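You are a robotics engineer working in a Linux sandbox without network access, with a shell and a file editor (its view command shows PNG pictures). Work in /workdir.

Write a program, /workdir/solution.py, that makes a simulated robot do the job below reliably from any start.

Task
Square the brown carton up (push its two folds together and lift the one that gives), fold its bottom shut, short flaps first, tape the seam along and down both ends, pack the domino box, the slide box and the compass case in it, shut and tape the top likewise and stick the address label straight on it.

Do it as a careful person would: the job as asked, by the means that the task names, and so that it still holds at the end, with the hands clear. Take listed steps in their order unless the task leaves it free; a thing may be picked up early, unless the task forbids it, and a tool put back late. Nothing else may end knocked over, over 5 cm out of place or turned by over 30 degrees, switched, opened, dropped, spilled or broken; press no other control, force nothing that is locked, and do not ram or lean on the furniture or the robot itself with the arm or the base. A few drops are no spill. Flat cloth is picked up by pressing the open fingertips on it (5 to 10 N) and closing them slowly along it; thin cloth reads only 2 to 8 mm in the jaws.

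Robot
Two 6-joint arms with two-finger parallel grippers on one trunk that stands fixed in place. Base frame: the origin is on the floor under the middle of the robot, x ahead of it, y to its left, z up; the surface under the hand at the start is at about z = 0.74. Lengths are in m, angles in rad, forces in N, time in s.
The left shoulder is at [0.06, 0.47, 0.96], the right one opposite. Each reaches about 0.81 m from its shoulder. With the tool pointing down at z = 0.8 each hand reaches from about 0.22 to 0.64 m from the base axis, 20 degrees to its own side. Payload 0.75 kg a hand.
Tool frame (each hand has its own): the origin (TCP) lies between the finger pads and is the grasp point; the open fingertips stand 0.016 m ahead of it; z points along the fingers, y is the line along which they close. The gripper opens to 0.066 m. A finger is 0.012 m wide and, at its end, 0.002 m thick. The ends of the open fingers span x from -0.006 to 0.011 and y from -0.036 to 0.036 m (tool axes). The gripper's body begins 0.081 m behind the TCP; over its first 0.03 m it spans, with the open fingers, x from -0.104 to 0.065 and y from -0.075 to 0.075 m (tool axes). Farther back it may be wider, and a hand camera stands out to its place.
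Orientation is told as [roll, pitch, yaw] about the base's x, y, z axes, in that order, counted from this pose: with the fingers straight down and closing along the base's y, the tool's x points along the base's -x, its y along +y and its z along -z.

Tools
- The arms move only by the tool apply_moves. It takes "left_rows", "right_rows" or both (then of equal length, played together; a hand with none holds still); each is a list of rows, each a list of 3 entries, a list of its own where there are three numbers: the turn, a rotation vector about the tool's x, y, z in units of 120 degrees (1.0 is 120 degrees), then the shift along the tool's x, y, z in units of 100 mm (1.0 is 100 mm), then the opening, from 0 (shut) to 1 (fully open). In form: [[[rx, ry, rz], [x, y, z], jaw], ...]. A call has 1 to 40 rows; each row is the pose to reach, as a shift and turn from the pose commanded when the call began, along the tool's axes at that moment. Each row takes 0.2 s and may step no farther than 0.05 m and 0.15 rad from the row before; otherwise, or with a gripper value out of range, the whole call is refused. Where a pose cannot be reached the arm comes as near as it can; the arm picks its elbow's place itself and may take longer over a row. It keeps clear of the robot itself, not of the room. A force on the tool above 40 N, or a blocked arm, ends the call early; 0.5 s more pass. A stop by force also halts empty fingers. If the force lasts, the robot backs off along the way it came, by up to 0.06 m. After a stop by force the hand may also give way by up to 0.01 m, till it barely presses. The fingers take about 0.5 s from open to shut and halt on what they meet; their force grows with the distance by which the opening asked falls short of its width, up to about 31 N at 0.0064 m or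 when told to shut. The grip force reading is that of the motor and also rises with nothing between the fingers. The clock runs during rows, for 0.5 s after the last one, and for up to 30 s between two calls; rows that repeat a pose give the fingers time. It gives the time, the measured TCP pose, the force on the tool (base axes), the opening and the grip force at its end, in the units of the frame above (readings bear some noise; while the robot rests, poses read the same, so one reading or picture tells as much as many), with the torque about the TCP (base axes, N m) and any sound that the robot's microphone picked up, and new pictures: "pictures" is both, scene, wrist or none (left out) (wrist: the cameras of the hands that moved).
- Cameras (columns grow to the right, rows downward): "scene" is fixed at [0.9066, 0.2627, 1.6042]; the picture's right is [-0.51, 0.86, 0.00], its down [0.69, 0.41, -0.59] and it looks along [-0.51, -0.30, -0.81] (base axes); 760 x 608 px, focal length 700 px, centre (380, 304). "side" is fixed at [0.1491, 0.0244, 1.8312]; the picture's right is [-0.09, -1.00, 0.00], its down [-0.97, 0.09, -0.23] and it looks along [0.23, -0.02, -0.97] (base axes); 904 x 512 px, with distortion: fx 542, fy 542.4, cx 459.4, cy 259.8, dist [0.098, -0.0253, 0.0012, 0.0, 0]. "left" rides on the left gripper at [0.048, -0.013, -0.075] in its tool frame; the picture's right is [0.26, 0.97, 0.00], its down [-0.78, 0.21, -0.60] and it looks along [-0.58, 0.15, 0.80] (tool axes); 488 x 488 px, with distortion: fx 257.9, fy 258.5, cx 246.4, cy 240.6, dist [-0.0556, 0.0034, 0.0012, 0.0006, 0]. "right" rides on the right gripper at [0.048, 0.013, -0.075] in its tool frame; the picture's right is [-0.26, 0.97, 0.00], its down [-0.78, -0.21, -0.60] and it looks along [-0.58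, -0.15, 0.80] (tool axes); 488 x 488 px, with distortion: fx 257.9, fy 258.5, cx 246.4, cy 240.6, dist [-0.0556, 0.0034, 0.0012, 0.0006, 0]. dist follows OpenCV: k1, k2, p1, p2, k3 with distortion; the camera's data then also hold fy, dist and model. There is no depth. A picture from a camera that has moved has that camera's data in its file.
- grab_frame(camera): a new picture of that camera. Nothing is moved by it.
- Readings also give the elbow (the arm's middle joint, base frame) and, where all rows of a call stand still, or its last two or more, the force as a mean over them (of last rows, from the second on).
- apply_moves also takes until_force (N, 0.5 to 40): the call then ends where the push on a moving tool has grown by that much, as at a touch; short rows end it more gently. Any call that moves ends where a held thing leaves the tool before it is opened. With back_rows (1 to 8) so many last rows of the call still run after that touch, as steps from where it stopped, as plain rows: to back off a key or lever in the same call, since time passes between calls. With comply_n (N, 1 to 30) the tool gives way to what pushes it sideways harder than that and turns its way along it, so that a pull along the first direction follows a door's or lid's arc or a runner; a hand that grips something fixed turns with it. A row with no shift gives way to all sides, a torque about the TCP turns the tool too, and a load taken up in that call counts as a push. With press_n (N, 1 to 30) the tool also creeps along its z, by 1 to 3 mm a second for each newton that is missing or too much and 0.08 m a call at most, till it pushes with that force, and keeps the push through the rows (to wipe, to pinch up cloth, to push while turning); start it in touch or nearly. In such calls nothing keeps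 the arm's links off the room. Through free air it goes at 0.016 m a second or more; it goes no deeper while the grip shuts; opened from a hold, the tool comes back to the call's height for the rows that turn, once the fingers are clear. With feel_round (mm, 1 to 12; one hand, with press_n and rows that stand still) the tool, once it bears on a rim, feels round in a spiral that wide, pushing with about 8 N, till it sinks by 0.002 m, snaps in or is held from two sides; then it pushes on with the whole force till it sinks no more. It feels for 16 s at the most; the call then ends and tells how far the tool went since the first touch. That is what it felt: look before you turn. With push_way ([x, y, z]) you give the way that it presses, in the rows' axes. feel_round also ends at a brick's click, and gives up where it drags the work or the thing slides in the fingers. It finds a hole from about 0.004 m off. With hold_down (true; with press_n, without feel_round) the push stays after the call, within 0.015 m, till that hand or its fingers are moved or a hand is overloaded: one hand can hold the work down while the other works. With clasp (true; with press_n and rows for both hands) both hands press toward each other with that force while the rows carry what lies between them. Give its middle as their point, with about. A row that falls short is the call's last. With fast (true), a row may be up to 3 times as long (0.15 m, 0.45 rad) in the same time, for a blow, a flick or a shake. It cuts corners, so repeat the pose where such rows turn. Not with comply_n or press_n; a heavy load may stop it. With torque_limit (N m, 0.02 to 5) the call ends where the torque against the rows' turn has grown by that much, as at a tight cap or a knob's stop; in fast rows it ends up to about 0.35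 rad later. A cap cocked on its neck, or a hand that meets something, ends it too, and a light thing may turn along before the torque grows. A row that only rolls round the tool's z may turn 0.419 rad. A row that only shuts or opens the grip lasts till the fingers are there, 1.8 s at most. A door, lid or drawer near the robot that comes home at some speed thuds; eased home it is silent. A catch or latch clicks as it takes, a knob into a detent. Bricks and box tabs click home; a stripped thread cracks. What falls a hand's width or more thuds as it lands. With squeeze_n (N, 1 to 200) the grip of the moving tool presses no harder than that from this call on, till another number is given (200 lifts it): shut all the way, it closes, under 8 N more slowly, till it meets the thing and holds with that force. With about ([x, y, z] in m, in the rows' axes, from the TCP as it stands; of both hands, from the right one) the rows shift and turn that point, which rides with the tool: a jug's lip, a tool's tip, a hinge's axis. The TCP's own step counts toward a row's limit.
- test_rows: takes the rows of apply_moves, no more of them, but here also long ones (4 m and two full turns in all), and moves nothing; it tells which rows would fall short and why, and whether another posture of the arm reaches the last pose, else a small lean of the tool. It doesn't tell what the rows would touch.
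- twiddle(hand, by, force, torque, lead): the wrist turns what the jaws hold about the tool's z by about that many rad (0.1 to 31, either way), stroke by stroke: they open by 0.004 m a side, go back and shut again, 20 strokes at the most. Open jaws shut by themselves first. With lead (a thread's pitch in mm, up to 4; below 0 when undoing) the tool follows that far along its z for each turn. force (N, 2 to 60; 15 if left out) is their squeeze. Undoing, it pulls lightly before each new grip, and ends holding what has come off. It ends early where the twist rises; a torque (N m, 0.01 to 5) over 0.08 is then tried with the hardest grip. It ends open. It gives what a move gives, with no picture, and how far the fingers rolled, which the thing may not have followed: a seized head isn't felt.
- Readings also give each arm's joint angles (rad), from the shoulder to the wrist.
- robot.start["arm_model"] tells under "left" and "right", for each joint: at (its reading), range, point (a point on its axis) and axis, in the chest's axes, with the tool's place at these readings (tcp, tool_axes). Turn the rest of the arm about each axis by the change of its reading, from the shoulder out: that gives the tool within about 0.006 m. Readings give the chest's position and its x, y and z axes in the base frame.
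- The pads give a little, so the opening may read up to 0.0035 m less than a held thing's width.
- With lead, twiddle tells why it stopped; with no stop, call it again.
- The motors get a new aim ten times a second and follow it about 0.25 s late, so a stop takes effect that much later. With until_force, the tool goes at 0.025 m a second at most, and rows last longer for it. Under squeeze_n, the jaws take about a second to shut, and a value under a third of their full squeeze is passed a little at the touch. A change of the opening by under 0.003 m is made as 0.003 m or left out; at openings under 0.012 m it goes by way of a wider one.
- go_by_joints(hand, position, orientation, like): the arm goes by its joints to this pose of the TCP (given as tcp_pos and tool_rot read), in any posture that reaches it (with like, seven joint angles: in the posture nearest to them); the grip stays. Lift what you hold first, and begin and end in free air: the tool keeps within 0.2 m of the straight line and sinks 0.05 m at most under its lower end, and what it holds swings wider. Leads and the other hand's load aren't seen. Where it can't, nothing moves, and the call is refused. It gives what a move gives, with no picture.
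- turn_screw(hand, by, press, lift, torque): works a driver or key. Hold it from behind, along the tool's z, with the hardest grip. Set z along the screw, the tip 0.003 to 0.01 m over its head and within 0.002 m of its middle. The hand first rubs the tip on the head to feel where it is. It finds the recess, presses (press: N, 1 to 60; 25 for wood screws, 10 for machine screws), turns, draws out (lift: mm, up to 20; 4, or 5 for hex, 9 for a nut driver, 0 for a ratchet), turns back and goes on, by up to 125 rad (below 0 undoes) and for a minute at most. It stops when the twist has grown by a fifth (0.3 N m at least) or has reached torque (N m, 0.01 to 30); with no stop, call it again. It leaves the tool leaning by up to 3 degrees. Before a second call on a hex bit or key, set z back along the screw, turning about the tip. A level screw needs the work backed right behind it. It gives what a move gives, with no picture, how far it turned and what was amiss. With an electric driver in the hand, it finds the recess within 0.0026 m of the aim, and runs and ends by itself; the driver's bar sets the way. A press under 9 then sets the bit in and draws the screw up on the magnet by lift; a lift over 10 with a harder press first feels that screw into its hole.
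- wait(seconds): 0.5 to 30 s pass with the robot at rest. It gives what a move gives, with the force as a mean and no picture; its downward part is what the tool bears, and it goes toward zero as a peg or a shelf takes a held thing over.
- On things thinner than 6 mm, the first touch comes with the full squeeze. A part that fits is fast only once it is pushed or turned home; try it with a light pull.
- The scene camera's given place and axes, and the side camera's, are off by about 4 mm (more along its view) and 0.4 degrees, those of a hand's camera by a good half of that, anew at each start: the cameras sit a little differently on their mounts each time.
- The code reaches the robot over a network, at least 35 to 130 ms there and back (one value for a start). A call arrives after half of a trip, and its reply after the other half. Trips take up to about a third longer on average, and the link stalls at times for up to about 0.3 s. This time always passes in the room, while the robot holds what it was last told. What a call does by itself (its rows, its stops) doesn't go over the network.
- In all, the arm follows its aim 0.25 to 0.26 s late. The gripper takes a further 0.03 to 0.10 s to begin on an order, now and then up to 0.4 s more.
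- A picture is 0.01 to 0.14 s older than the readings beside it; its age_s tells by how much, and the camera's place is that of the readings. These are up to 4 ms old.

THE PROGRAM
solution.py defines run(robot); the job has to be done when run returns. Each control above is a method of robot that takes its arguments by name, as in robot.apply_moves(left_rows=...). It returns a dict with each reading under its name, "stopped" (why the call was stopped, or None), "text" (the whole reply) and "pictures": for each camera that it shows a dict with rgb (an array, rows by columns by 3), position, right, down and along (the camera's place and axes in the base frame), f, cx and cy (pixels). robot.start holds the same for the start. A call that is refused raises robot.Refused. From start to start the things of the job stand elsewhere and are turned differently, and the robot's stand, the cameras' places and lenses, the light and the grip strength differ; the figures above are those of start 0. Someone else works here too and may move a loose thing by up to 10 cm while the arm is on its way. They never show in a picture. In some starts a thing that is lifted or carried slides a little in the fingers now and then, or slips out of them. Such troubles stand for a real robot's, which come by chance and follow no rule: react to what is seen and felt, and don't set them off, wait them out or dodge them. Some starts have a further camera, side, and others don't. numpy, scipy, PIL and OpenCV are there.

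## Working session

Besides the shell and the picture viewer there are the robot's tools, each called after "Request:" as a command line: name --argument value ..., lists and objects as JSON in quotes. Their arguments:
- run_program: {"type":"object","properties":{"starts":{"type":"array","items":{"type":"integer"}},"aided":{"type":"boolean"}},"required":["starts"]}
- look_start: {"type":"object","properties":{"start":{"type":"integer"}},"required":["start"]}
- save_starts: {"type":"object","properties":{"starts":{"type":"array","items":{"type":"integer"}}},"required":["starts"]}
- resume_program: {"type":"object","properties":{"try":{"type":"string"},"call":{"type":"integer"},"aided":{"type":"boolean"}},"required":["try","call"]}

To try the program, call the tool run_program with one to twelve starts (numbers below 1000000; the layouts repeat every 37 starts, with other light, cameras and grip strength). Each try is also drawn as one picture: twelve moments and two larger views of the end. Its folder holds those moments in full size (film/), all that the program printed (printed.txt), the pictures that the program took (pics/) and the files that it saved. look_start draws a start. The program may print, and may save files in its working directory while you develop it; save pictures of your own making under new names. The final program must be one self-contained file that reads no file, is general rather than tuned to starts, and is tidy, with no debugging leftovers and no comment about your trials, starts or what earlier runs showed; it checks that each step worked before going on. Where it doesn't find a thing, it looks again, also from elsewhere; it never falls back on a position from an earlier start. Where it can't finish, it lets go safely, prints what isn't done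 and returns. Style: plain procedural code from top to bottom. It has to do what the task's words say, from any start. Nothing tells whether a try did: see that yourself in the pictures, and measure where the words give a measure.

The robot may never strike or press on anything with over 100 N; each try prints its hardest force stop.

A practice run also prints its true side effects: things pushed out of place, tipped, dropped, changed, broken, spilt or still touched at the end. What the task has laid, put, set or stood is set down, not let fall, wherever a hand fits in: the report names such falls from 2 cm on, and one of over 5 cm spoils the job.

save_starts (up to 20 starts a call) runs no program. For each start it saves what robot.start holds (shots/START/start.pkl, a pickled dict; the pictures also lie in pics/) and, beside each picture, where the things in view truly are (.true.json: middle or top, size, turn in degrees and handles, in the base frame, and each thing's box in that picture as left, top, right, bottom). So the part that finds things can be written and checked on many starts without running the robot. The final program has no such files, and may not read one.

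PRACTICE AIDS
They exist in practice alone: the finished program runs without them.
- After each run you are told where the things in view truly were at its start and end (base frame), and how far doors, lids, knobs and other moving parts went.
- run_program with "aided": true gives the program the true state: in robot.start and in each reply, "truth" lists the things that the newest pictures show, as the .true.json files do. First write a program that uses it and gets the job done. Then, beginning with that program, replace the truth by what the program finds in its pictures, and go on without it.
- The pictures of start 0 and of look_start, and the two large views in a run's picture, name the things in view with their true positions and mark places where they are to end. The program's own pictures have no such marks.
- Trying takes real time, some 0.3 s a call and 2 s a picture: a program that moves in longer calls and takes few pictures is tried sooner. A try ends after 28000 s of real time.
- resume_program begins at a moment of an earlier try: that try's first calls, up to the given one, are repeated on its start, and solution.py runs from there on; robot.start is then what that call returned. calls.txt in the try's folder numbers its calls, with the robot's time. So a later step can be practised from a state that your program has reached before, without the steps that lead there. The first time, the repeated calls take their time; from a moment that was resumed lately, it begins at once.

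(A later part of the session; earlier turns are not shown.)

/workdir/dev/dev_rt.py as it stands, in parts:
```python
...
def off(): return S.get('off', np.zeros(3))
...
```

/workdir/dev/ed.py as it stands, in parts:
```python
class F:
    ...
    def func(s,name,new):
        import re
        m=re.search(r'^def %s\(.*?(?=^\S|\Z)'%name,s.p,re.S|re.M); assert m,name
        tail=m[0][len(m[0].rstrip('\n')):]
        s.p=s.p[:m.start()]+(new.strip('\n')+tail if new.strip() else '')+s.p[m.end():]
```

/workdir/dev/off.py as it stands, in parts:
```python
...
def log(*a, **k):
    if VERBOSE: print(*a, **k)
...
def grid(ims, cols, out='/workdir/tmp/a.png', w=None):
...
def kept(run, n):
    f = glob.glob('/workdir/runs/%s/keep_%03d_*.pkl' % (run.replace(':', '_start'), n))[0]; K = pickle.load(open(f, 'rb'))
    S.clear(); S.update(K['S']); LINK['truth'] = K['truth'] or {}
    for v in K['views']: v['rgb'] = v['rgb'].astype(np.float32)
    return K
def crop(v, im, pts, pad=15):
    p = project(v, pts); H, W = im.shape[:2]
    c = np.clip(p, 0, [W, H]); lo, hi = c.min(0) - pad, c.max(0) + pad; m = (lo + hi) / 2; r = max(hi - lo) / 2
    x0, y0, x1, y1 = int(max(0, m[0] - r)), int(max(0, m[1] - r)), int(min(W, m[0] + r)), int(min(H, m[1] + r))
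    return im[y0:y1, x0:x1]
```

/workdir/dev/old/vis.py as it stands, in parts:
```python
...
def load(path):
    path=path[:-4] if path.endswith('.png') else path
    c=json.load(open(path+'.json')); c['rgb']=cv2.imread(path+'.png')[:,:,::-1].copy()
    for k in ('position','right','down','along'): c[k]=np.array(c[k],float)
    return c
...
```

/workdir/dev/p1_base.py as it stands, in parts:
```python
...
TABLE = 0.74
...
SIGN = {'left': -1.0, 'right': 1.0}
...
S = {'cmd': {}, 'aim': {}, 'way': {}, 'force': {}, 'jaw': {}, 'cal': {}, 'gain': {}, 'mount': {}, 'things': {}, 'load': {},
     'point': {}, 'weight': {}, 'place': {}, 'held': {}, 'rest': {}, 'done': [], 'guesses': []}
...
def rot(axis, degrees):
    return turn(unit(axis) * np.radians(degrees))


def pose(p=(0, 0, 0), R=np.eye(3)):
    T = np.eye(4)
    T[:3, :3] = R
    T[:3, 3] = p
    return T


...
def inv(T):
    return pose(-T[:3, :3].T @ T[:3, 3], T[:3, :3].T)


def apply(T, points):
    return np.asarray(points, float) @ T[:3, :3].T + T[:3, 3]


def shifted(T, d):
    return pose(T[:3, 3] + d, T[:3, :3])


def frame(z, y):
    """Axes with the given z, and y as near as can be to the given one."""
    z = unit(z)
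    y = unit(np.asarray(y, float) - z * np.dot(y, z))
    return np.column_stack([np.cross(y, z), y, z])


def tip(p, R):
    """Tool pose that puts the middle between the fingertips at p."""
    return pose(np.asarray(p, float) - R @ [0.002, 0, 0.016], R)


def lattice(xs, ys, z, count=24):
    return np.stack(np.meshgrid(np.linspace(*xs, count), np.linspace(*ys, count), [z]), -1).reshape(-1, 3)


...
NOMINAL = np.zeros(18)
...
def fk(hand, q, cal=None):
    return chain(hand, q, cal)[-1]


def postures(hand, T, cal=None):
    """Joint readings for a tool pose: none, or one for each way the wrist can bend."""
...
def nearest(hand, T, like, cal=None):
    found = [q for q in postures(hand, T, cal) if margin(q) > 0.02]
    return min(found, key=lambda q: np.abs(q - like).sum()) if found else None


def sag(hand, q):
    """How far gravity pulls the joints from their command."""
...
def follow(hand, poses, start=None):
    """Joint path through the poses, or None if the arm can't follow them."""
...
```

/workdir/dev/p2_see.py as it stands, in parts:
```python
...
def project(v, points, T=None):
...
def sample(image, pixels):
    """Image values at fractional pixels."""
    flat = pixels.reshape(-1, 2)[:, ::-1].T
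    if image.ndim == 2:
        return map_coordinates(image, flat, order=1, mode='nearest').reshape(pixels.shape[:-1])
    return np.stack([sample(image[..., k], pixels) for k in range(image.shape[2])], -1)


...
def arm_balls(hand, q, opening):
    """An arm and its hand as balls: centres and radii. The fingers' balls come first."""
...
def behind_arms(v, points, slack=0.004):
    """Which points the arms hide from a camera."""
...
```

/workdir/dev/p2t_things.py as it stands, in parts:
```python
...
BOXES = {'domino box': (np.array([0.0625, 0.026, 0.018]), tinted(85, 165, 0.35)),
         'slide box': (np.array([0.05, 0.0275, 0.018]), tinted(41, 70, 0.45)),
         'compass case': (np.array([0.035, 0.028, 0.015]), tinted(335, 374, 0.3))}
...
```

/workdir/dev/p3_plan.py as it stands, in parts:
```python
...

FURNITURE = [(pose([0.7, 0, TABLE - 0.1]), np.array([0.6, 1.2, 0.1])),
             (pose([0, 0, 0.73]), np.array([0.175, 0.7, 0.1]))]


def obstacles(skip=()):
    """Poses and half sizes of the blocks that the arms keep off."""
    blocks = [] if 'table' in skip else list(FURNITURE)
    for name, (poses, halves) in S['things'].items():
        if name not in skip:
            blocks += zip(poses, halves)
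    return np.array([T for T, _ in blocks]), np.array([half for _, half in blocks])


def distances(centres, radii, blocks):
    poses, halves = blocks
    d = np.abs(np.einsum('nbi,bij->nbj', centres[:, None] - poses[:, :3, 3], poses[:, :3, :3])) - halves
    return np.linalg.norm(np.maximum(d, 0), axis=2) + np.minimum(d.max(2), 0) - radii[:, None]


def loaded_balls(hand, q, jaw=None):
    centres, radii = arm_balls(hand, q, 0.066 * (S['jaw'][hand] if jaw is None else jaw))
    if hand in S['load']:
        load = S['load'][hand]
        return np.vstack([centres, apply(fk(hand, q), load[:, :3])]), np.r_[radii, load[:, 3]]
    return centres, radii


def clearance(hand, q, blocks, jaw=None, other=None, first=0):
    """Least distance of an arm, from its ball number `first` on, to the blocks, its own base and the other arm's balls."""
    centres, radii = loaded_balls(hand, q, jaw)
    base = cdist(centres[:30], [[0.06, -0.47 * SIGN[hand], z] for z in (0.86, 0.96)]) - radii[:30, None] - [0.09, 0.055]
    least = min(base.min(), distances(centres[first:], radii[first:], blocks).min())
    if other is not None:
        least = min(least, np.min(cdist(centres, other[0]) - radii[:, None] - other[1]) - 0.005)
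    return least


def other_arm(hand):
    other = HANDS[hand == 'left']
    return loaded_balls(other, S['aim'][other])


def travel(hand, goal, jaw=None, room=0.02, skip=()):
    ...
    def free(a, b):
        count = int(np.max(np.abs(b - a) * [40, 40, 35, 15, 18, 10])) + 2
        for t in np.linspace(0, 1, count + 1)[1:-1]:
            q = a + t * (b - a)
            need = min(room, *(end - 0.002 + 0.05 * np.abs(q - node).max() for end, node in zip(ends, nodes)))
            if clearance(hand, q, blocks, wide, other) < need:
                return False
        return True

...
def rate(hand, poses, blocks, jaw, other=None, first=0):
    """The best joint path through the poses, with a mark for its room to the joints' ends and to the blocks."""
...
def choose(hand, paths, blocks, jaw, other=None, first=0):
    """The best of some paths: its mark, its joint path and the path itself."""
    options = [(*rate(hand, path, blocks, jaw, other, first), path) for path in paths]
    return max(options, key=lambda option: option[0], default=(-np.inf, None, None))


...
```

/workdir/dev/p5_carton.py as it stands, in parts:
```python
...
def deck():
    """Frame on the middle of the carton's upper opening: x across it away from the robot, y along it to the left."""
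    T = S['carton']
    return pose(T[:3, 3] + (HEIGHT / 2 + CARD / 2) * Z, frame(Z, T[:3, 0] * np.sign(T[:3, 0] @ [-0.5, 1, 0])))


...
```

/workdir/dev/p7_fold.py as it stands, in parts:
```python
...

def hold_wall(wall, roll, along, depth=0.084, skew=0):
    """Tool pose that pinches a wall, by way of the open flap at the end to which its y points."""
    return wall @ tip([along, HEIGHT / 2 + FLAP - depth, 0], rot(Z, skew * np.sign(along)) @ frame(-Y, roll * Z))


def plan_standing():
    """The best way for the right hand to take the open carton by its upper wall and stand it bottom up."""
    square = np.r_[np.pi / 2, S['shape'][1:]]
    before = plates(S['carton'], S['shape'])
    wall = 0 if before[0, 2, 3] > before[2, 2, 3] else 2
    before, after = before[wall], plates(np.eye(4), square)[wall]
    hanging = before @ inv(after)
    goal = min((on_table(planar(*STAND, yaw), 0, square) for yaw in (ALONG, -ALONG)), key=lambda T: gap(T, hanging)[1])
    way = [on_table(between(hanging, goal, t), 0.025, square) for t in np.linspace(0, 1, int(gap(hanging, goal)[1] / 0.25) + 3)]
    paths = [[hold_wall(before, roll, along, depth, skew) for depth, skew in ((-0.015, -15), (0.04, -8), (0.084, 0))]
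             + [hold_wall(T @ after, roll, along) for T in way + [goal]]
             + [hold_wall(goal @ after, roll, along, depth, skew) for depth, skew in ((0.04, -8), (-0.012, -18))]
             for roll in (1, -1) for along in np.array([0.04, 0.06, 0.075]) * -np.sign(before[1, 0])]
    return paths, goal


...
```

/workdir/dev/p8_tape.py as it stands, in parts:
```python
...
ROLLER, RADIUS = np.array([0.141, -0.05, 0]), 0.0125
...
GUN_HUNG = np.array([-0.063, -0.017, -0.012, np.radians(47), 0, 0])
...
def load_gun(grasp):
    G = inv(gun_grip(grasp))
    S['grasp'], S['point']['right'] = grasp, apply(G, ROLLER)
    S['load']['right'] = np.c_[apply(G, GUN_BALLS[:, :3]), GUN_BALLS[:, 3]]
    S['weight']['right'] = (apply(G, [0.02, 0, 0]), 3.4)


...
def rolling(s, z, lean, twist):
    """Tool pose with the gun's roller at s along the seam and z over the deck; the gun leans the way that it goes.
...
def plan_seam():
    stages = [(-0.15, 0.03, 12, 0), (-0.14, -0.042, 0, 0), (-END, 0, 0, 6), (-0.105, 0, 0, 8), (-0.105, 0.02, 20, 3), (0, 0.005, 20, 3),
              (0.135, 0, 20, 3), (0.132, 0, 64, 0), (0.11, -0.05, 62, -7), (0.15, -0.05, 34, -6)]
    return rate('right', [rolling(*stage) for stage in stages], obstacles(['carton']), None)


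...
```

```bash
cd /workdir/runs; for s in 2 53 21 8 20; do echo "== $s"; grep -m1 -B4 "^TROUBLE" 088_start$s/log.txt | cut -c1-420; done; echo; grep -B14 "held thing left" 088_start21/log.txt | head -16 | cut -c1-260; ls 088_start0/keep*in.pkl 088_start10/keep*in.pkl 088_start30/keep*in.pkl
```

```text
== 2
STEP 3 squaring the carton done t=227 real 115 
== MARK 4 153
  enter right stand_up 0.31 4
#155 t=238 | r [ 0.298 -0.098 0.909] e[ 0 0 17] r[-0.2 0.1 -0. ] F[ 0 -3 1] w33.1 g0 right hand out of reach, approached as far as the arm can: row 29 (row 29: the arm would meet the robot's body; short by 0.018 m and 0.0 rad)
TROUBLE 0 an arm does not reach @ stand_up:1691 meet_carton:1239 <lambda>:1691 enter:978 travel:922 #156
== 53
  THING domino box   [0.262 0.309] 156 err [-3.1 -3.2] -0.2 spread [0.2 0.4] 5/27 0/16 36/48
  THING domino box   [0.258 0.312] 162 err [-7.7 -0.3] 5.6 spread [0.5 0.3] 13/31 0/0 30/80
  THING domino box   [0.265 0.313] 156 err [-0.5  0.1] -0.3 spread [0.3 0.2] 37/48 54/114 74/125
  THING domino box   [0.259 0.315] 158 err [-6.6  2.7] 2.3 spread [0.5 0.3] 35/92
TROUBLE 0 an arm does not reach @ pack:2232 pack_box:2211 take_box:1392 #451
== 21
  THING slide box    [0.312 0.177] 30 err [-1.2 -1.4] 0.4 spread [0.8 0.6] 40/47 26/43
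  SHIFT tape gun [ 0.483 -0.381] [ 0.48  -0.374]
  THING tape gun     [ 0.483 -0.381] 6 err [-2.1 -0.4] 0.8 spread [0.1 0.1] 23/64 78/142 209/276
  THING tape gun     [ 0.483 -0.382] 6 err [-2.1 -0.5] 0.8 spread [0.1 0.1] 211/277
TROUBLE 0 an arm does not reach @ turn_for_taping:2166 clear_zone:1512 shift_gun:1452 #262
== 8
  seam 0.4136336462505178
  enter left hold_flaps 0.27 0
  FIT [ 0.364 -0.015  0.79 ] yaw -24 89,90,90,90,87,53,90,54,87 0.78 78/87 127/147 72/99 err [1 0 0] dev [1 0 2]
#641 t=922 | l [ 0.343 -0.007 0.863] e[ 1 -2 11] r[-0.7 -0.3 -0.1] F[1 0 8] w65.9 g1 left hand out of reach, approached as far as the arm can: row 10 (row 10: the arm would meet the robot's body; short by 0.005 m and 0.0 rad)
TROUBLE 0 an arm does not reach @ tape_seam:2175 lay_tape:2151 hold_flaps:2067 #642
== 20
  enter left hold_flaps 0.44 0
  FIT [ 0.362 -0.013  0.864] yaw -22 89,53,89,52,86,1,0,1,1 0.75 61/82 162/208 75/89 err [4 2 0] dev [1 1 2]
  FIT [ 0.361 -0.012  0.863] yaw -22 88,90,89,90,86,1,0,1,1 0.62 70/112 159/235 37/63 err [4 2 0] dev [1 1 2]
#293 t=443 | r [ 0.582 -0.263 0.952] e[ 89 -210 -198] r[-45.3 -13.3 92. ] F[-2 0 -5] w21.8 g26 STOP stopped in row 4 (right hand): the force on the tool passed its limit at 40 N (the readings are from after the
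TROUBLE 0 stopped in row 4 (right hand): the force on the tool passed its limit at 40 N (the reading @ tape_seam:2175 lay_tape:2154 travel:922 #294

  THING compass case [ 0.402 -0.495] 109 err [0.2 1.8] -0.3 spread [0.6 0.8] 38/44 34/51
  THING tape gun     [ 0.484 -0.375] 4  spread [1.1 2.2] 3/51 31/35
  THING label        [0.489 0.269] -77 err [-2.1 -1.1] -0.1 spread [0.4 0.3] 38/41 72/76
  THING slide box    [0.312 0.177] 31 err [-1.1 -1.5] 0.5 spread [0.6 0.5] 37/46 32/65
  THING tape gun     [ 0.482 -0.377] 5 err [-1.8 -0.2] 0.8 spread [0.1 0.1] 18/54 26/38 214/275
  THING tape gun     [ 0.482 -0.377] 5 err [-1.9 -0.3] 0.8 spread [0.1 0.1] 215/275
  GUN [-63 -16 -10] [48.3 -0.  -0.6] at [-289 -442  -92] true [-291 -444  -88] lean 40 F [ 0 -1 -7] w21.6 20/25 42/100 127/157 
  seam 0.3264860933129994
  enter left hold_flaps 0.44 0
  FIT [ 0.363 -0.015  0.864] yaw -23 89,51,90,53,87,1,0,-0,1 0.82 126/141 142/165 71/89 err [-1  0 -1] dev [1 1 2]
  FIT [ 0.363 -0.016  0.864] yaw -23 89,90,90,91,87,1,0,-0,1 0.64 111/158 125/189 42/68 err [-1 -1  0] dev [1 1 2]
  GUN [-64 -18 -11] [48.   0.6 -0.1] at [  -2 -151   29] true [  -1 -146   31] lean 12 F [-2  2 -6] w21.6 0/0 55/91 81/151 
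== MARK wall 337
   -138  -40  0  0.0 F0.0 [  -1 -139  -40] tw 0.4 p 0.2 tilt 90 F [-2  1 -5] w21.6 
#340 t=489 | r [ 0.499 -0.051 1.082] e[-14 16 4] r[ 1.8 3.7 -1.8] F[2 2 1] w0.0 g19 STOP stopped in row 3 (right hand): the held thing left the tool; the commanded pose is now the measured one heard: thud
TROUBLE 0 stopped in row 3 (right hand): the held thing left the tool; the commanded pose is now the @ tape_seam:2175 lay_tape:2157 tape_far_end:2089 roll_to:2055 #341
088_start0/keep_512_in.pkl
088_start0/keep_540_in.pkl
088_start0/keep_560_in.pkl
088_start10/keep_509_in.pkl
088_start10/keep_604_in.pkl
088_start10/keep_624_in.pkl
088_start10/keep_658_in.pkl
088_start10/keep_692_in.pkl
088_start10/keep_726_in.pkl
088_start30/keep_441_in.pkl
088_start30/keep_471_in.pkl
088_start30/keep_500_in.pkl
```

```bash
cd /workdir/dev; cat > /tmp/in.py <<'E'
exec(open('/workdir/dev/off.py').read())
ims=[]
for s,ks in ((0,(0,1)),(10,(0,1)),(30,(1,2)),(20,(1,2))):
    fs=sorted(glob.glob('/workdir/runs/088_start%d/keep_*_in.pkl'%s))
    for k in ks:
        K=kept('088:%d'%s,int(fs[k].split('keep_')[1][:3])); v=K['views'][0]
        ims.append(crop(v,np.clip(v['rgb'],0,255),apply(deck(),lattice((-0.075,0.075),(-0.11,0.11),0,2)),10))
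grid(ims,4,w=350)
E
python3 /tmp/in.py
```

```text
(no output)
```

View /workdir/tmp/a.png

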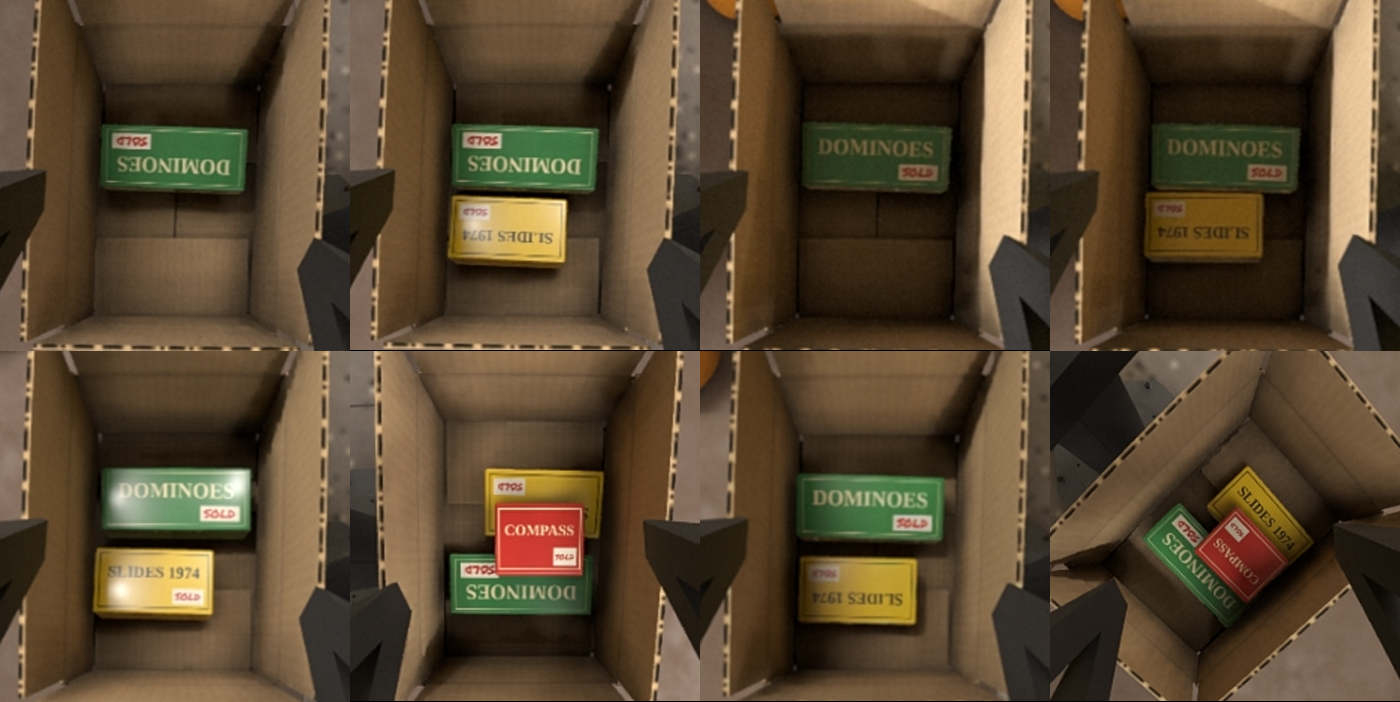

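```bash
cd /workdir/dev; cat > /tmp/in2.py <<'E'
exec(open('/workdir/dev/off.py').read())
for f in sorted(glob.glob('/workdir/runs/08[2-8]_*/keep_*_in.pkl')):
    K=kept(f.split('/')[3],int(f.split('keep_')[1][:3])); v=K['views'][0]
    points=apply(deck(), lattice((-0.075, 0.075), (-0.11, 0.11), -0.055, 40))
    rgb=np.log(sample(cv2.GaussianBlur(v['rgb'], (0, 0), 1.5), project(v, points))[~behind_arms(v, points)]+10)
    t=-np.diff(rgb,axis=1); red,yellow=(t-np.median(t,0)).T
    print(f.split('/')[3][:12], len([n for n in S['done'] if n in BOXES]), 'D %.2f S %.2f C %.2f'%(np.mean(red<-0.3), np.mean((np.abs(red+0.05)<0.15)&(yellow>0.25)), np.mean((red>0.25)&(yellow<-0.1))), 'S2 %.2f'%np.mean((red<0)&(red>-0.25)&(yellow>0.15)),end=' | ' if len([n for n in S['done'] if n in BOXES])<2 else '\n')
E
python3 /tmp/in2.py; grep -n "def arm_balls" -B22 -A16 p2_see.py
```

```text
082_start1 0 D 0.14 S 0.01 C 0.00 S2 0.02 | 082_start1 1 D 0.13 S 0.17 C 0.00 S2 0.12 | 082_start1 2 D 0.13 S 0.10 C 0.09 S2 0.05
082_start22 0 D 0.18 S 0.00 C 0.00 S2 0.00 | 082_start22 1 D 0.18 S 0.05 C 0.00 S2 0.03 | 082_start22 2 D 0.11 S 0.10 C 0.10 S2 0.06
082_start3 0 D 0.18 S 0.00 C 0.00 S2 0.01 | 082_start3 1 D 0.18 S 0.15 C 0.00 S2 0.10 | 082_start3 2 D 0.09 S 0.11 C 0.10 S2 0.07
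082_start30 0 D 0.19 S 0.00 C 0.00 S2 0.01 | 082_start30 1 D 0.18 S 0.17 C 0.00 S2 0.09 | 082_start30 2 D 0.11 S 0.09 C 0.10 S2 0.06
082_start7 0 D 0.16 S 0.00 C 0.00 S2 0.03 | 082_start7 1 D 0.14 S 0.09 C 0.00 S2 0.10 | 082_start7 2 D 0.13 S 0.10 C 0.09 S2 0.05
083_start22 0 D 0.18 S 0.00 C 0.00 S2 0.00 | 083_start22 1 D 0.18 S 0.05 C 0.00 S2 0.02 | 083_start22 2 D 0.12 S 0.08 C 0.10 S2 0.05
085_start14 0 D 0.17 S 0.00 C 0.00 S2 0.00 | 085_start14 1 D 0.18 S 0.06 C 0.00 S2 0.07 | 085_start14 2 D 0.11 S 0.09 C 0.11 S2 0.06
085_start2 0 D 0.19 S 0.00 C 0.00 S2 0.00 | 085_start2 1 D 0.19 S 0.04 C 0.00 S2 0.04 | 085_start2 2 D 0.12 S 0.08 C 0.08 S2 0.05
085_start22 0 D 0.18 S 0.00 C 0.00 S2 0.00 | 085_start22 1 D 0.18 S 0.14 C 0.00 S2 0.12 | 085_start22 2 D 0.11 S 0.11 C 0.08 S2 0.04
085_start25 0 D 0.18 S 0.00 C 0.00 S2 0.00 | 085_start25 1 D 0.18 S 0.16 C 0.00 S2 0.10 | 085_start25 2 D 0.10 S 0.12 C 0.08 S2 0.05
085_start34 0 D 0.14 S 0.04 C 0.00 S2 0.03 | 085_start34 1 D 0.13 S 0.07 C 0.00 S2 0.05 | 085_start34 2 D 0.14 S 0.07 C 0.09 S2 0.02
085_start4 0 D 0.14 S 0.01 C 0.00 S2 0.03 | 085_start4 1 D 0.13 S 0.17 C 0.00 S2 0.13 | 085_start4 2 D 0.11 S 0.10 C 0.06 S2 0.04
088_start0 0 D 0.18 S 0.00 C 0.00 S2 0.01 | 088_start0 1 D 0.18 S 0.05 C 0.00 S2 0.06 | 088_start0 1 D 0.18 S 0.07 C 0.00 S2 0.06 | 088_start10 0 D 0.16 S 0.00 C 0.00 S2 0.00 | 088_start10 1 D 0.16 S 0.15 C 0.00 S2 0.03 | 088_start10 1 D 0.15 S 0.15 C 0.00 S2 0.03 | 088_start10 1 D 0.16 S 0.15 C 0.00 S2 0.04 | 088_start10 1 D 0.16 S 0.15 C 0.00 S2 0.05 | 088_start10 1 D 0.16 S 0.15 C 0.00 S2 0.04 | 088_start20 0 D 0.18 S 0.00 C 0.00 S2 0.00 | 088_start20 1 D 0.17 S 0.14 C 0.00 S2 0.11 | 088_start20 2 D 0.10 S 0.11 C 0.08 S2 0.06
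088_start26 0 D 0.17 S 0.00 C 0.00 S2 0.00 | 088_start26 1 D 0.17 S 0.17 C 0.00 S2 0.09 | 088_start26 2 D 0.10 S 0.09 C 0.10 S2 0.03
088_start30 0 D 0.14 S 0.01 C 0.00 S2 0.03 | 088_start30 1 D 0.12 S 0.08 C 0.00 S2 0.09 | 088_start30 2 D 0.13 S 0.09 C 0.10 S2 0.03
088_start33 0 D 0.18 S 0.00 C 0.00 S2 0.00 | 088_start33 1 D 0.18 S 0.07 C 0.00 S2 0.08 | 088_start33 2 D 0.10 S 0.09 C 0.09 S2 0.04
088_start38 0 D 0.18 S 0.00 C 0.00 S2 0.00 | 088_start38 1 D 0.17 S 0.16 C 0.00 S2 0.10 | 088_start38 2 D 0.09 S 0.10 C 0.09 S2 0.04
088_start6 0 D 0.19 S 0.00 C 0.00 S2 0.01 | 088_start6 1 D 0.18 S 0.05 C 0.00 S2 0.07 | 088_start6 2 D 0.10 S 0.09 C 0.10 S2 0.06
088_start8 0 D 0.15 S 0.00 C 0.00 S2 0.02 | 088_start8 1 D 0.14 S 0.17 C 0.00 S2 0.08 | 088_start8 2 D 0.12 S 0.10 C 0.08 S2 0.03
85-    seen = seen[(seen[:, 0] > 1.03 * seen[:, 1]) & (seen[:, 1] > seen[:, 2])]
86-    if len(seen) < 20:
87-        return
88-    seen = seen[np.argsort(seen[:, 1] / seen[:, 2])][len(seen) * (rank - 20) // 100:len(seen) * (rank + 20) // 100]
89-    gain = (colour / (np.median(seen / seen[:, 1:2], 0) * np.median(seen[:, 1]))).astype(np.float32)
90-    S['gain'][views[0]['name']] = S['gain'].get(views[0]['name'], 1) * gain
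91-    for v in views:
92-        v['rgb'] = v['rgb'] * gain
93-        v.pop('soft', None)
94-
95-
96-def is_card(rgb):
97-    """The offset makes up for colours being deeper in the shade."""
98-    r, g, b = np.moveaxis(np.log(rgb + 60), -1, 0)
99-    return (r - g > 0.07) & (r - g < 0.245) & (g - b > 0.16) & (g - b < 0.42)
100-
101-
102-def is_robot(rgb):
103-    _, s, v = hsv(rgb)
104-    return (v < 0.17) | ((s < 0.14) & (v < 0.5))
105-
106-
107:def arm_balls(hand, q, opening):
108-    """An arm and its hand as balls: centres and radii. The fingers' balls come first."""
109-    F = chain(hand, q)
110-    parts = [[x, side * (opening / 2 + y), z, r] for side in (-1, 1) for x, y, z, r in (
111-        (0.002, 0.002, 0.011, 0.006), (0.002, 0.005, 0, 0.010), (0.002, 0.008, -0.014, 0.014),
112-        (0.002, 0.012, -0.031, 0.019), (-0.012, 0.016, -0.052, 0.017), (0.014, 0.016, -0.052, 0.017),
113-        (0, 0.016, -0.07, 0.02))]
114-    parts += [[x, y, -0.089, 0.018] for x in (-0.017, 0.017) for y in (-0.062, -0.035, 0, 0.035, 0.062)]
115-    parts += [[0.054, 0.013 * SIGN[hand], -0.081, 0.013], [-0.084, 0, -0.117, 0.029], [-0.045, 0, -0.12, 0.018],
116-              [0, 0, -0.12, 0.032], [0, 0, -0.155, 0.036], [0, 0, -0.195, 0.04]]
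117-    parts = np.array(parts)
118-    fore = apply(F[2], [[0, 0, z] for z in np.arange(0, 0.28, 0.034)])
119-    upper = apply(F[1], [[0, 0, z] for z in np.arange(0, 0.31, 0.05)])
120-    return np.vstack([apply(F[5], parts[:, :3]), fore, upper]), np.r_[parts[:, 3], [0.038] * 9, [0.045] * 7]
121-
122-
123-def behind_arms(v, points, slack=0.004):
```

```bash
cd /workdir/runs; sed -n '153,157p' 088_start2/calls.txt | cut -c1-300; ls 088_start2 | head -30 | tr '\n' ' '; grep -l "robot's body" 0*/log.txt | tr '\n' ' '; grep -h "robot's body" 0[6-8]*/log.txt | cut -c1-260 | head -20
```

```text
153 227.5 s grab_frame
154 230.9 s apply_moves
155 237.5 s apply_moves
156 238.4 s go_by_joints
157 238.5 s grab_frame
calls.txt film film.png keep_061_things.pkl keep_099_fit.pkl keep_108_fit.pkl keep_114_fit.pkl keep_153_fit.pkl keep_174_fit.pkl keep_205_fit.pkl keep_232_fit.pkl keep_263_fit.pkl log.txt mark_1.pkl mark_2.pkl mark_3.pkl mark_4.pkl pics printed.txt solution.py 058_start9/log.txt 082_start30/log.txt 088_start2/log.txt 088_start8/log.txt #869 t=1240 | l [0.331 0.434 0.846] e[14 -4 -6] r[-0.1 -0.2 0. ] F[ 1 0 -4] w0.0 left hand out of reach, approached as far as the arm can: row 22 (row 22: the arm would meet the robot's body; short by 0.006 m and 0.0 rad)
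#896 t=1283 | l [0.341 0.408 0.861] e[-15 -18 39] r[-6.9 -4.9 -7. ] F[2 0 2] w20.1 left hand out of reach, approached as far as the arm can: row 30 (row 30: the arm would meet the robot's body; short by 0.017 m and 0.07 rad)
#904 t=1290 | l [0.326 0.415 0.88 ] e[ 17 -8 -27] r[-0. -0.3 0.1] F[ 0 1 -4] w40.3 left hand out of reach, approached as far as the arm can: row 3 (row 3: the arm would meet the robot's body; short by 0.003 m and 0.0 rad)
#931 t=1332 | l [0.343 0.41 0.86 ] e[-13 -17 37] r[-6.9 -5.1 -7.1] F[2 1 0] w19.5 left hand out of reach, approached as far as the arm can: row 30 (row 30: the arm would meet the robot's body; short by 0.016 m and 0.07 rad)
#958 t=1375 | l [0.343 0.408 0.858] e[-13 -19 36] r[-6.7 -5. -6.9] F[2 0 2] w19.5 left hand out of reach, approached as far as the arm can: row 30 (row 30: the arm would meet the robot's body; short by 0.017 m and 0.07 rad)
#966 t=1382 | l [0.328 0.414 0.878] e[ 18 -9 -28] r[-0.1 -0.2 0. ] F[ 1 -1 -5] w39.6 left hand out of reach, approached as far as the arm can: row 3 (row 3: the arm would meet the robot's body; short by 0.005 m and 0.0 rad)
#155 t=238 | r [ 0.298 -0.098 0.909] e[ 0 0 17] r[-0.2 0.1 -0. ] F[ 0 -3 1] w33.1 g0 right hand out of reach, approached as far as the arm can: row 29 (row 29: the arm would meet the robot's body; short by 0.018 m and 0.0 rad)
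#186 t=282 | r [ 0.299 -0.097 0.909] e[ 1 0 16] r[-0.4 0.3 -0.5] F[-1 -3 2] w33.1 g0 right hand out of reach, approached as far as the arm can: row 39 (row 39: the arm would meet the robot's body; short by 0.018 m and 0.0 rad)
#213 t=322 | r [ 0.298 -0.096 0.91 ] e[-1 1 17] r[-0.4 0.1 -0.2] F[-1 -3 2] w33.1 g0 right hand out of reach, approached as far as the arm can: row 31 (row 31: the arm would meet the robot's body; short by 0.023 m and 0.0 rad)
#244 t=367 | r [ 0.3 -0.099 0.907] e[ 2 -2 14] r[-0.4 0. -0.3] F[ 0 -2 2] w33.1 g0 right hand out of reach, approached as far as the arm can: row 39 (row 39: the arm would meet the robot's body; short by 0.018 m and 0.0 rad)
#271 t=406 | r [ 0.299 -0.096 0.908] e[ 0 1 15] r[-0.6 0.3 0. ] F[-1 -2 1] w33.1 g0 right hand out of reach, approached as far as the arm can: row 31 (row 31: the arm would meet the robot's body; short by 0.018 m and 0.0 rad)
#641 t=922 | l [ 0.343 -0.007 0.863] e[ 1 -2 11] r[-0.7 -0.3 -0.1] F[1 0 8] w65.9 g1 left hand out of reach, approached as far as the arm can: row 10 (row 10: the arm would meet the robot's body; short by 0.005 m and 0.0 rad)
```

```bash
cd /workdir/dev; cat > /tmp/body.py <<'E'
exec(open('/workdir/dev/off.py').read())
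def rep(hand,T,like):
    q=nearest(hand,T,like); cal=S['cal'][hand]; print(hand,'cal',np.degrees(cal[:6]).round(1),(1000*cal[6:9]).round(1),np.degrees(cal[9:12]).round(1),'q',q.round(2))
    for what,c,qq in (('true',cal,q),('nominal cmd',NOMINAL,q-sag(hand,q))):
        S['cal'][hand]=c; C,R=arm_balls(hand,qq,0.033)
        d=distances(C,R,(np.array([FURNITURE[1][0]]),np.array([FURNITURE[1][1]])))[:,0]; k=np.argsort(d)[:4]
        print('  ',what,*['%d:%s r%.0f d%.0f'%(i,C[i].round(3),1000*R[i],1000*d[i]) for i in k])
    S['cal'][hand]=cal
K=kept('088:2',153); T=plan_standing()[0][4][0]; print(T.round(2)); rep('right',shifted(T,0.017*Z),postures('right',T)[0]);rep('right',shifted(T,0.017*Z),postures('right',T)[1])
f=sorted(glob.glob('/workdir/runs/088_start8/keep_64*'))[0]; K=kept('088:8',int(f.split('keep_')[1][:3])); T=deck() @ tip([0, 0.01, 0.003], frame(rot(X, -55) @ -Z, -X)); print(T.round(2)); rep('left',shifted(T,0.008*Z),S['aim']['left'])
E
python3 /tmp/body.py; ls old | head -50 | tr '\n' ' '; grep -l test_rows old/*.py *.py
```

```text
[[ 0.25  0.    0.97  0.3 ]
 [-0.97  0.    0.25 -0.08]
 [ 0.   -1.    0.    0.89]
 [ 0.    0.    0.    1.  ]]
right cal [-1.5 -0.4 -0.4  4.2  2.9  2.4] [ 8.5 -2.2 -1.6] [ 0.1  0.6 -0. ] q [ 1.48  0.57  2.12 -1.98  1.37  1.09]
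   true 18:[ 0.213 -0.086  0.85 ] r18 d25 23:[ 0.221 -0.119  0.85 ] r18 d32 29:[ 0.114 -0.129  0.912] r40 d42 17:[ 0.213 -0.086  0.877] r18 d42
   nominal cmd 18:[ 0.191 -0.075  0.852] r18 d9 23:[ 0.203 -0.107  0.854] r18 d19 17:[ 0.19  -0.074  0.879] r18 d33 22:[ 0.202 -0.106  0.881] r18 d40
right cal [-1.5 -0.4 -0.4  4.2  2.9  2.4] [ 8.5 -2.2 -1.6] [ 0.1  0.6 -0. ] q [ 1.48  0.57  2.12  1.16 -1.47 -2.05]
   true 18:[ 0.213 -0.086  0.85 ] r18 d25 23:[ 0.221 -0.119  0.85 ] r18 d32 29:[ 0.114 -0.129  0.912] r40 d42 17:[ 0.213 -0.086  0.877] r18 d42
   nominal cmd 18:[ 0.198 -0.078  0.862] r18 d22 23:[ 0.208 -0.11   0.864] r18 d30 17:[ 0.195 -0.077  0.889] r18 d45 29:[ 0.097 -0.126  0.916] r40 d46
[[ 0.52 -0.41  0.75  0.34]
 [-0.24 -0.91 -0.34 -0.01]
 [ 0.82  0.   -0.57  0.85]
 [ 0.    0.    0.    1.  ]]
left cal [ 0.6  0.3 -0.8 -2.   2.6 -4.3] [4.5 0.2 1.3] [ 0.2  0.4 -0. ] q [ 1.25  0.56  1.78 -1.49  0.61 -1.  ]
   true 25:[0.211 0.054 0.857] r29 d16 26:[0.229 0.046 0.891] r18 d64 18:[ 0.242 -0.028  0.896] r18 d76 17:[ 0.253 -0.003  0.896] r18 d84
   nominal cmd 25:[0.203 0.047 0.867] r29 d18 26:[0.224 0.043 0.9  ] r18 d67 39:[0.06 0.47 0.96] r45 d85 18:[ 0.24  -0.029  0.911] r18 d86
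calib.py calib2.py dry2.py e1.py e2.py e3.py e4.py e5.py h1.py last.py lib0.py p1_base.py p2_see.py p3_plan.py p4_start.py p5_carton.py p7_fold_v11.py refit.py restock.py servo.py t1.py t10.py t11.py t2.py t3.py t4.py t5.py t6.py t7.py t8.py t9.py v12 v13 v14 v15 vis.py votes.py x1.py x10.py x11.py x12.py x13.py x14.py x15.py x16.py x17.py x18.py x19.py x2.py x20.py xc.py
```

```bash
cd /workdir/runs; ls 088_start20/pics | awk -F_ '{print $1}' | tail -1; grep -n "^29[0-9] " 088_start20/calls.txt | tr '\n' ' '; cat /tmp/last.py; ls 088_start20/pics | wc -l; grep -c grab_frame 088_start20/calls.txt
```

```text
905
290:290 440.9 s grab_frame 291:291 441.1 s grab_frame 292:292 441.2 s grab_frame 293:293 442.8 s apply_moves 294:294 443.7 s go_by_joints 295:295 443.8 s grab_frame 296:296 443.9 s grab_frame 297:297 444.8 s go_by_joints 298:298 445.6 s go_by_joints 299:299 447.1 s apply_moves import cv2,numpy as np,glob,sys,json
r=glob.glob('/workdir/runs/%s*'%sys.argv[1].replace(':','_start'))[0]+'/pics/'
ims=[]
for spec in sys.argv[2:]:
    cam,k=spec.split(':'); f=sorted(glob.glob(r+'*_%s.png'%cam),key=lambda x:int(x.split('/')[-1].split('_')[0]))[int(k)]
    im=cv2.imread(f); c=json.load(open(f[:-4]+'.json'))
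    if cam in('scene','side'):
        d=np.array([0.36,-0.015,0.87])-c['position']; z=d@c['along']; u,v=c['cx']+c['f']*(d@c['right'])/z,c['cy']+c['f']*(d@c['down'])/z; h=int(c['f']*0.19/z)
        im=cv2.getRectSubPix(im,(2*h,2*h),(u,v))
    im=cv2.resize(im,(400,400),interpolation=cv2.INTER_CUBIC); cv2.putText(im,f.split('/')[-1][:-4],(5,18),0,0.6,(0,255,0),2); ims.append(im)
while len(ims)%4 and len(ims)>4: ims.append(0*ims[0])
cv2.imwrite('/workdir/tmp/a.png',np.vstack([np.hstack(ims[i:i+4]) for i in range(0,len(ims),4)]))
824
408
```

```bash
cd /workdir/runs; cat > /tmp/at.py <<'E'
"""at.py RUN:START#CALL ... : pictures grabbed at these calls (call numbers of grab_frame), montage"""
import cv2,numpy as np,glob,sys
ims=[]; W=int(sys.argv[1]); cols=int(sys.argv[2])
for a in sys.argv[3:]:
    run,n=a.split('#'); d='/workdir/runs/'+run.replace(':','_start')
    L=[l.split() for l in open(d+'/calls.txt') if l[0].isdigit()]; g=[int(l[0]) for l in L if l[-1]=='grab_frame']
    fs=[f for f in sorted(glob.glob(d+'/pics/*.png'),key=lambda x:int(x.split('/')[-1].split('_')[0])) if not f.split('/')[-1].startswith('000')]
    n,_,cnt=n.partition('+'); k=next(i for i,c in enumerate(g) if c>=int(n))
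    for j in range(k,k+int(cnt or 1)):
        im=cv2.imread(fs[j]); im=cv2.resize(im,(W,W*im.shape[0]//im.shape[1]),interpolation=cv2.INTER_AREA); cv2.putText(im,'%s #%d %s'%(run,g[j],fs[j].split('_')[-1][:-4]),(5,18),0,0.55,(0,255,0),2); ims.append(im)
rows=[]
for i in range(0,len(ims),cols):
    r=ims[i:i+cols]; H=max(x.shape[0] for x in r); r=[cv2.copyMakeBorder(x,0,H-x.shape[0],0,0,0) for x in r]+[np.zeros((H,W,3),np.uint8)]*(cols-len(r)); rows.append(np.hstack(r))
cv2.imwrite('/workdir/tmp/a.png',np.vstack(rows))
E
python3 /tmp/at.py 700 2 088:20#295+2 088:21#342+2
```

```text
(no output)
```

View /workdir/tmp/a.png

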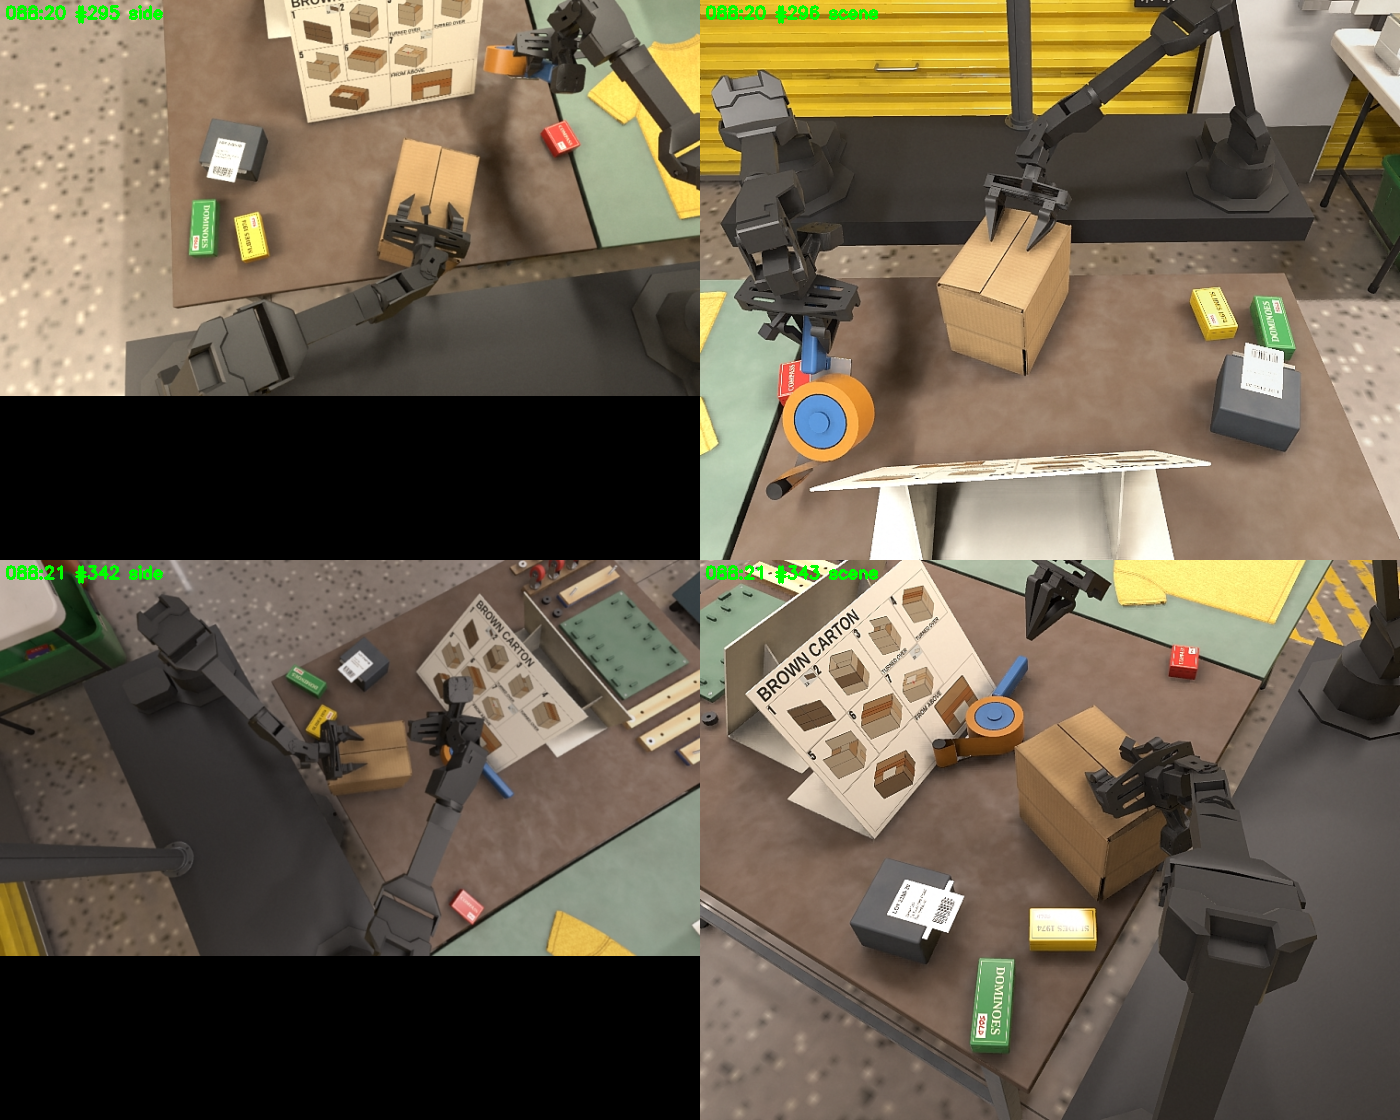

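```bash
cd /workdir/dev; cat > /tmp/e8.py <<'E'
from ed import F
with F('p3_plan.py') as f:
    f.rep('''FURNITURE = [(pose([0.7, 0, TABLE - 0.1]), np.array([0.6, 1.2, 0.1])),
             (pose([0, 0, 0.73]), np.array([0.175, 0.7, 0.1]))]
''','''TABLE_TOP = pose([0.7, 0, TABLE - 0.1]), np.array([0.6, 1.2, 0.1])
PLATFORM = pose([0, 0, 0.73]), np.array([0.175, 0.7, 0.1])
''')
    f.rep("blocks = [] if 'table' in skip else list(FURNITURE)","blocks = [] if 'table' in skip else [TABLE_TOP, PLATFORM]")
    f.func('clearance','''
def clearance(hand, q, blocks, jaw=None, other=None, first=0):
    """Least distance of an arm, from its ball number `first` on, to the blocks, the other arm's balls and the robot's body.

    The robot keeps off its body by its own reckoning, so that is where the calibration is left out."""
    centres, radii = loaded_balls(hand, q, jaw)
    told = apply(fk(hand, q, NOMINAL) @ inv(fk(hand, q)), centres[:30])
    base = cdist(told, [[0.06, -0.47 * SIGN[hand], z] for z in (0.86, 0.96)]) - radii[:30, None] - [0.09, 0.055]
    platform = distances(told, radii[:30] + 0.014, [part[None] for part in PLATFORM])
    least = min(base.min(), platform.min(), distances(centres[first:], radii[first:], blocks).min())
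    if other is not None:
        least = min(least, np.min(cdist(centres, other[0]) - radii[:, None] - other[1]) - 0.005)
    return least
''')
    f.rep("end - 0.002 + 0.05 * np.abs(q - node).max() for end","end - 0.002 + max(0.05, -3 * end) * np.abs(q - node).max() for end")
with F('p7_fold.py') as f:
    f.rep('''def hold_wall(wall, roll, along, depth=0.084, skew=0):''','''def hold_wall(wall, roll, along, depth=0.084, skew=0, pitch=0):''')
    f.rep("rot(Z, skew * np.sign(along)) @ frame(-Y, roll * Z))","rot(X, pitch) @ rot(Z, skew * np.sign(along)) @ frame(-Y, roll * Z))")
    f.rep("[hold_wall(before, roll, along, depth, skew) for depth, skew in ((-0.015, -15), (0.04, -8), (0.084, 0))]","[hold_wall(before, roll, along, *stage) for stage in ((-0.015, -15, 18), (0.04, -8, 6), (0.084, 0, 0))]")
E
PYTHONPATH=. python3 /tmp/e8.py; cat > /tmp/hf.py <<'E'
exec(open('/workdir/dev/off.py').read())
opts=((55,0),(52,15),(50,0),(50,25),(46,0),(46,20),(55,30))
print(opts)
for d in sorted(glob.glob('/workdir/runs/088_*')):
    S.clear(); S.update(pickle.load(open(d+'/mark_4.pkl','rb'))); st=choose('right',plan_standing()[0],obstacles(['carton']),0.5)[0]
    if not os.path.exists(d+'/mark_12.pkl'): print(d[-8:],'%.2f'%st); continue
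    S.clear(); S.update(pickle.load(open(d+'/mark_12.pkl','rb'))); out=[]
    load_gun(GUN_HUNG); S['aim']['right']=plan_seam()[1][0]
    qs=follow('right',[rolling(-0.105,0.02,20,3),rolling(-0.05,RADIUS,20,2.5)],plan_seam()[1][4]); gun=loaded_balls('right',qs[-1])
    for lean,sw in opts:
        path=[deck() @ tip([0, 0.01, z], rot(Z, -sw) @ frame(rot(X, -lean) @ -Z, -X)) for z in (0.075, 0.03, 0.003)]
        m,q=rate('left',path,obstacles(['carton']),1)
        C,R=loaded_balls('left',q[-1],1); out.append('%.2f/%.0f'%(m,1000*np.min(cdist(C,gun[0])-R[:,None]-gun[1])))
    print(d[-8:],'%.2f'%st,*out)
E
python3 /tmp/hf.py
```

```text
((55, 0), (52, 15), (50, 0), (50, 25), (46, 0), (46, 20), (55, 30))
8_start0 0.38
_start10 0.41
8_start2 -0.01
_start20 0.16 -0.11/39 0.34/31 0.08/39 0.12/25 0.28/39 0.20/27 0.04/22
_start21 0.21
_start26 0.30 -0.21/39 0.26/31 0.01/39 0.08/25 0.22/39 0.15/27 0.00/22
_start30 0.38 -0.16/39 0.30/31 0.04/39 0.09/25 0.24/39 0.17/27 0.01/22
_start33 0.33 -0.22/39 0.28/31 0.01/39 0.10/25 0.23/39 0.17/27 0.02/22
_start38 0.31 -0.04/39 0.31/31 0.15/39 0.09/25 0.35/39 0.17/27 0.01/22
_start53 0.17
8_start6 0.25 0.09/39 0.34/31 0.23/39 0.12/25 0.40/39 0.20/27 0.03/22
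8_start8 0.35 -0.21/39 0.24/31 0.03/39 0.04/25 0.25/39 0.12/27 -0.04/22
```

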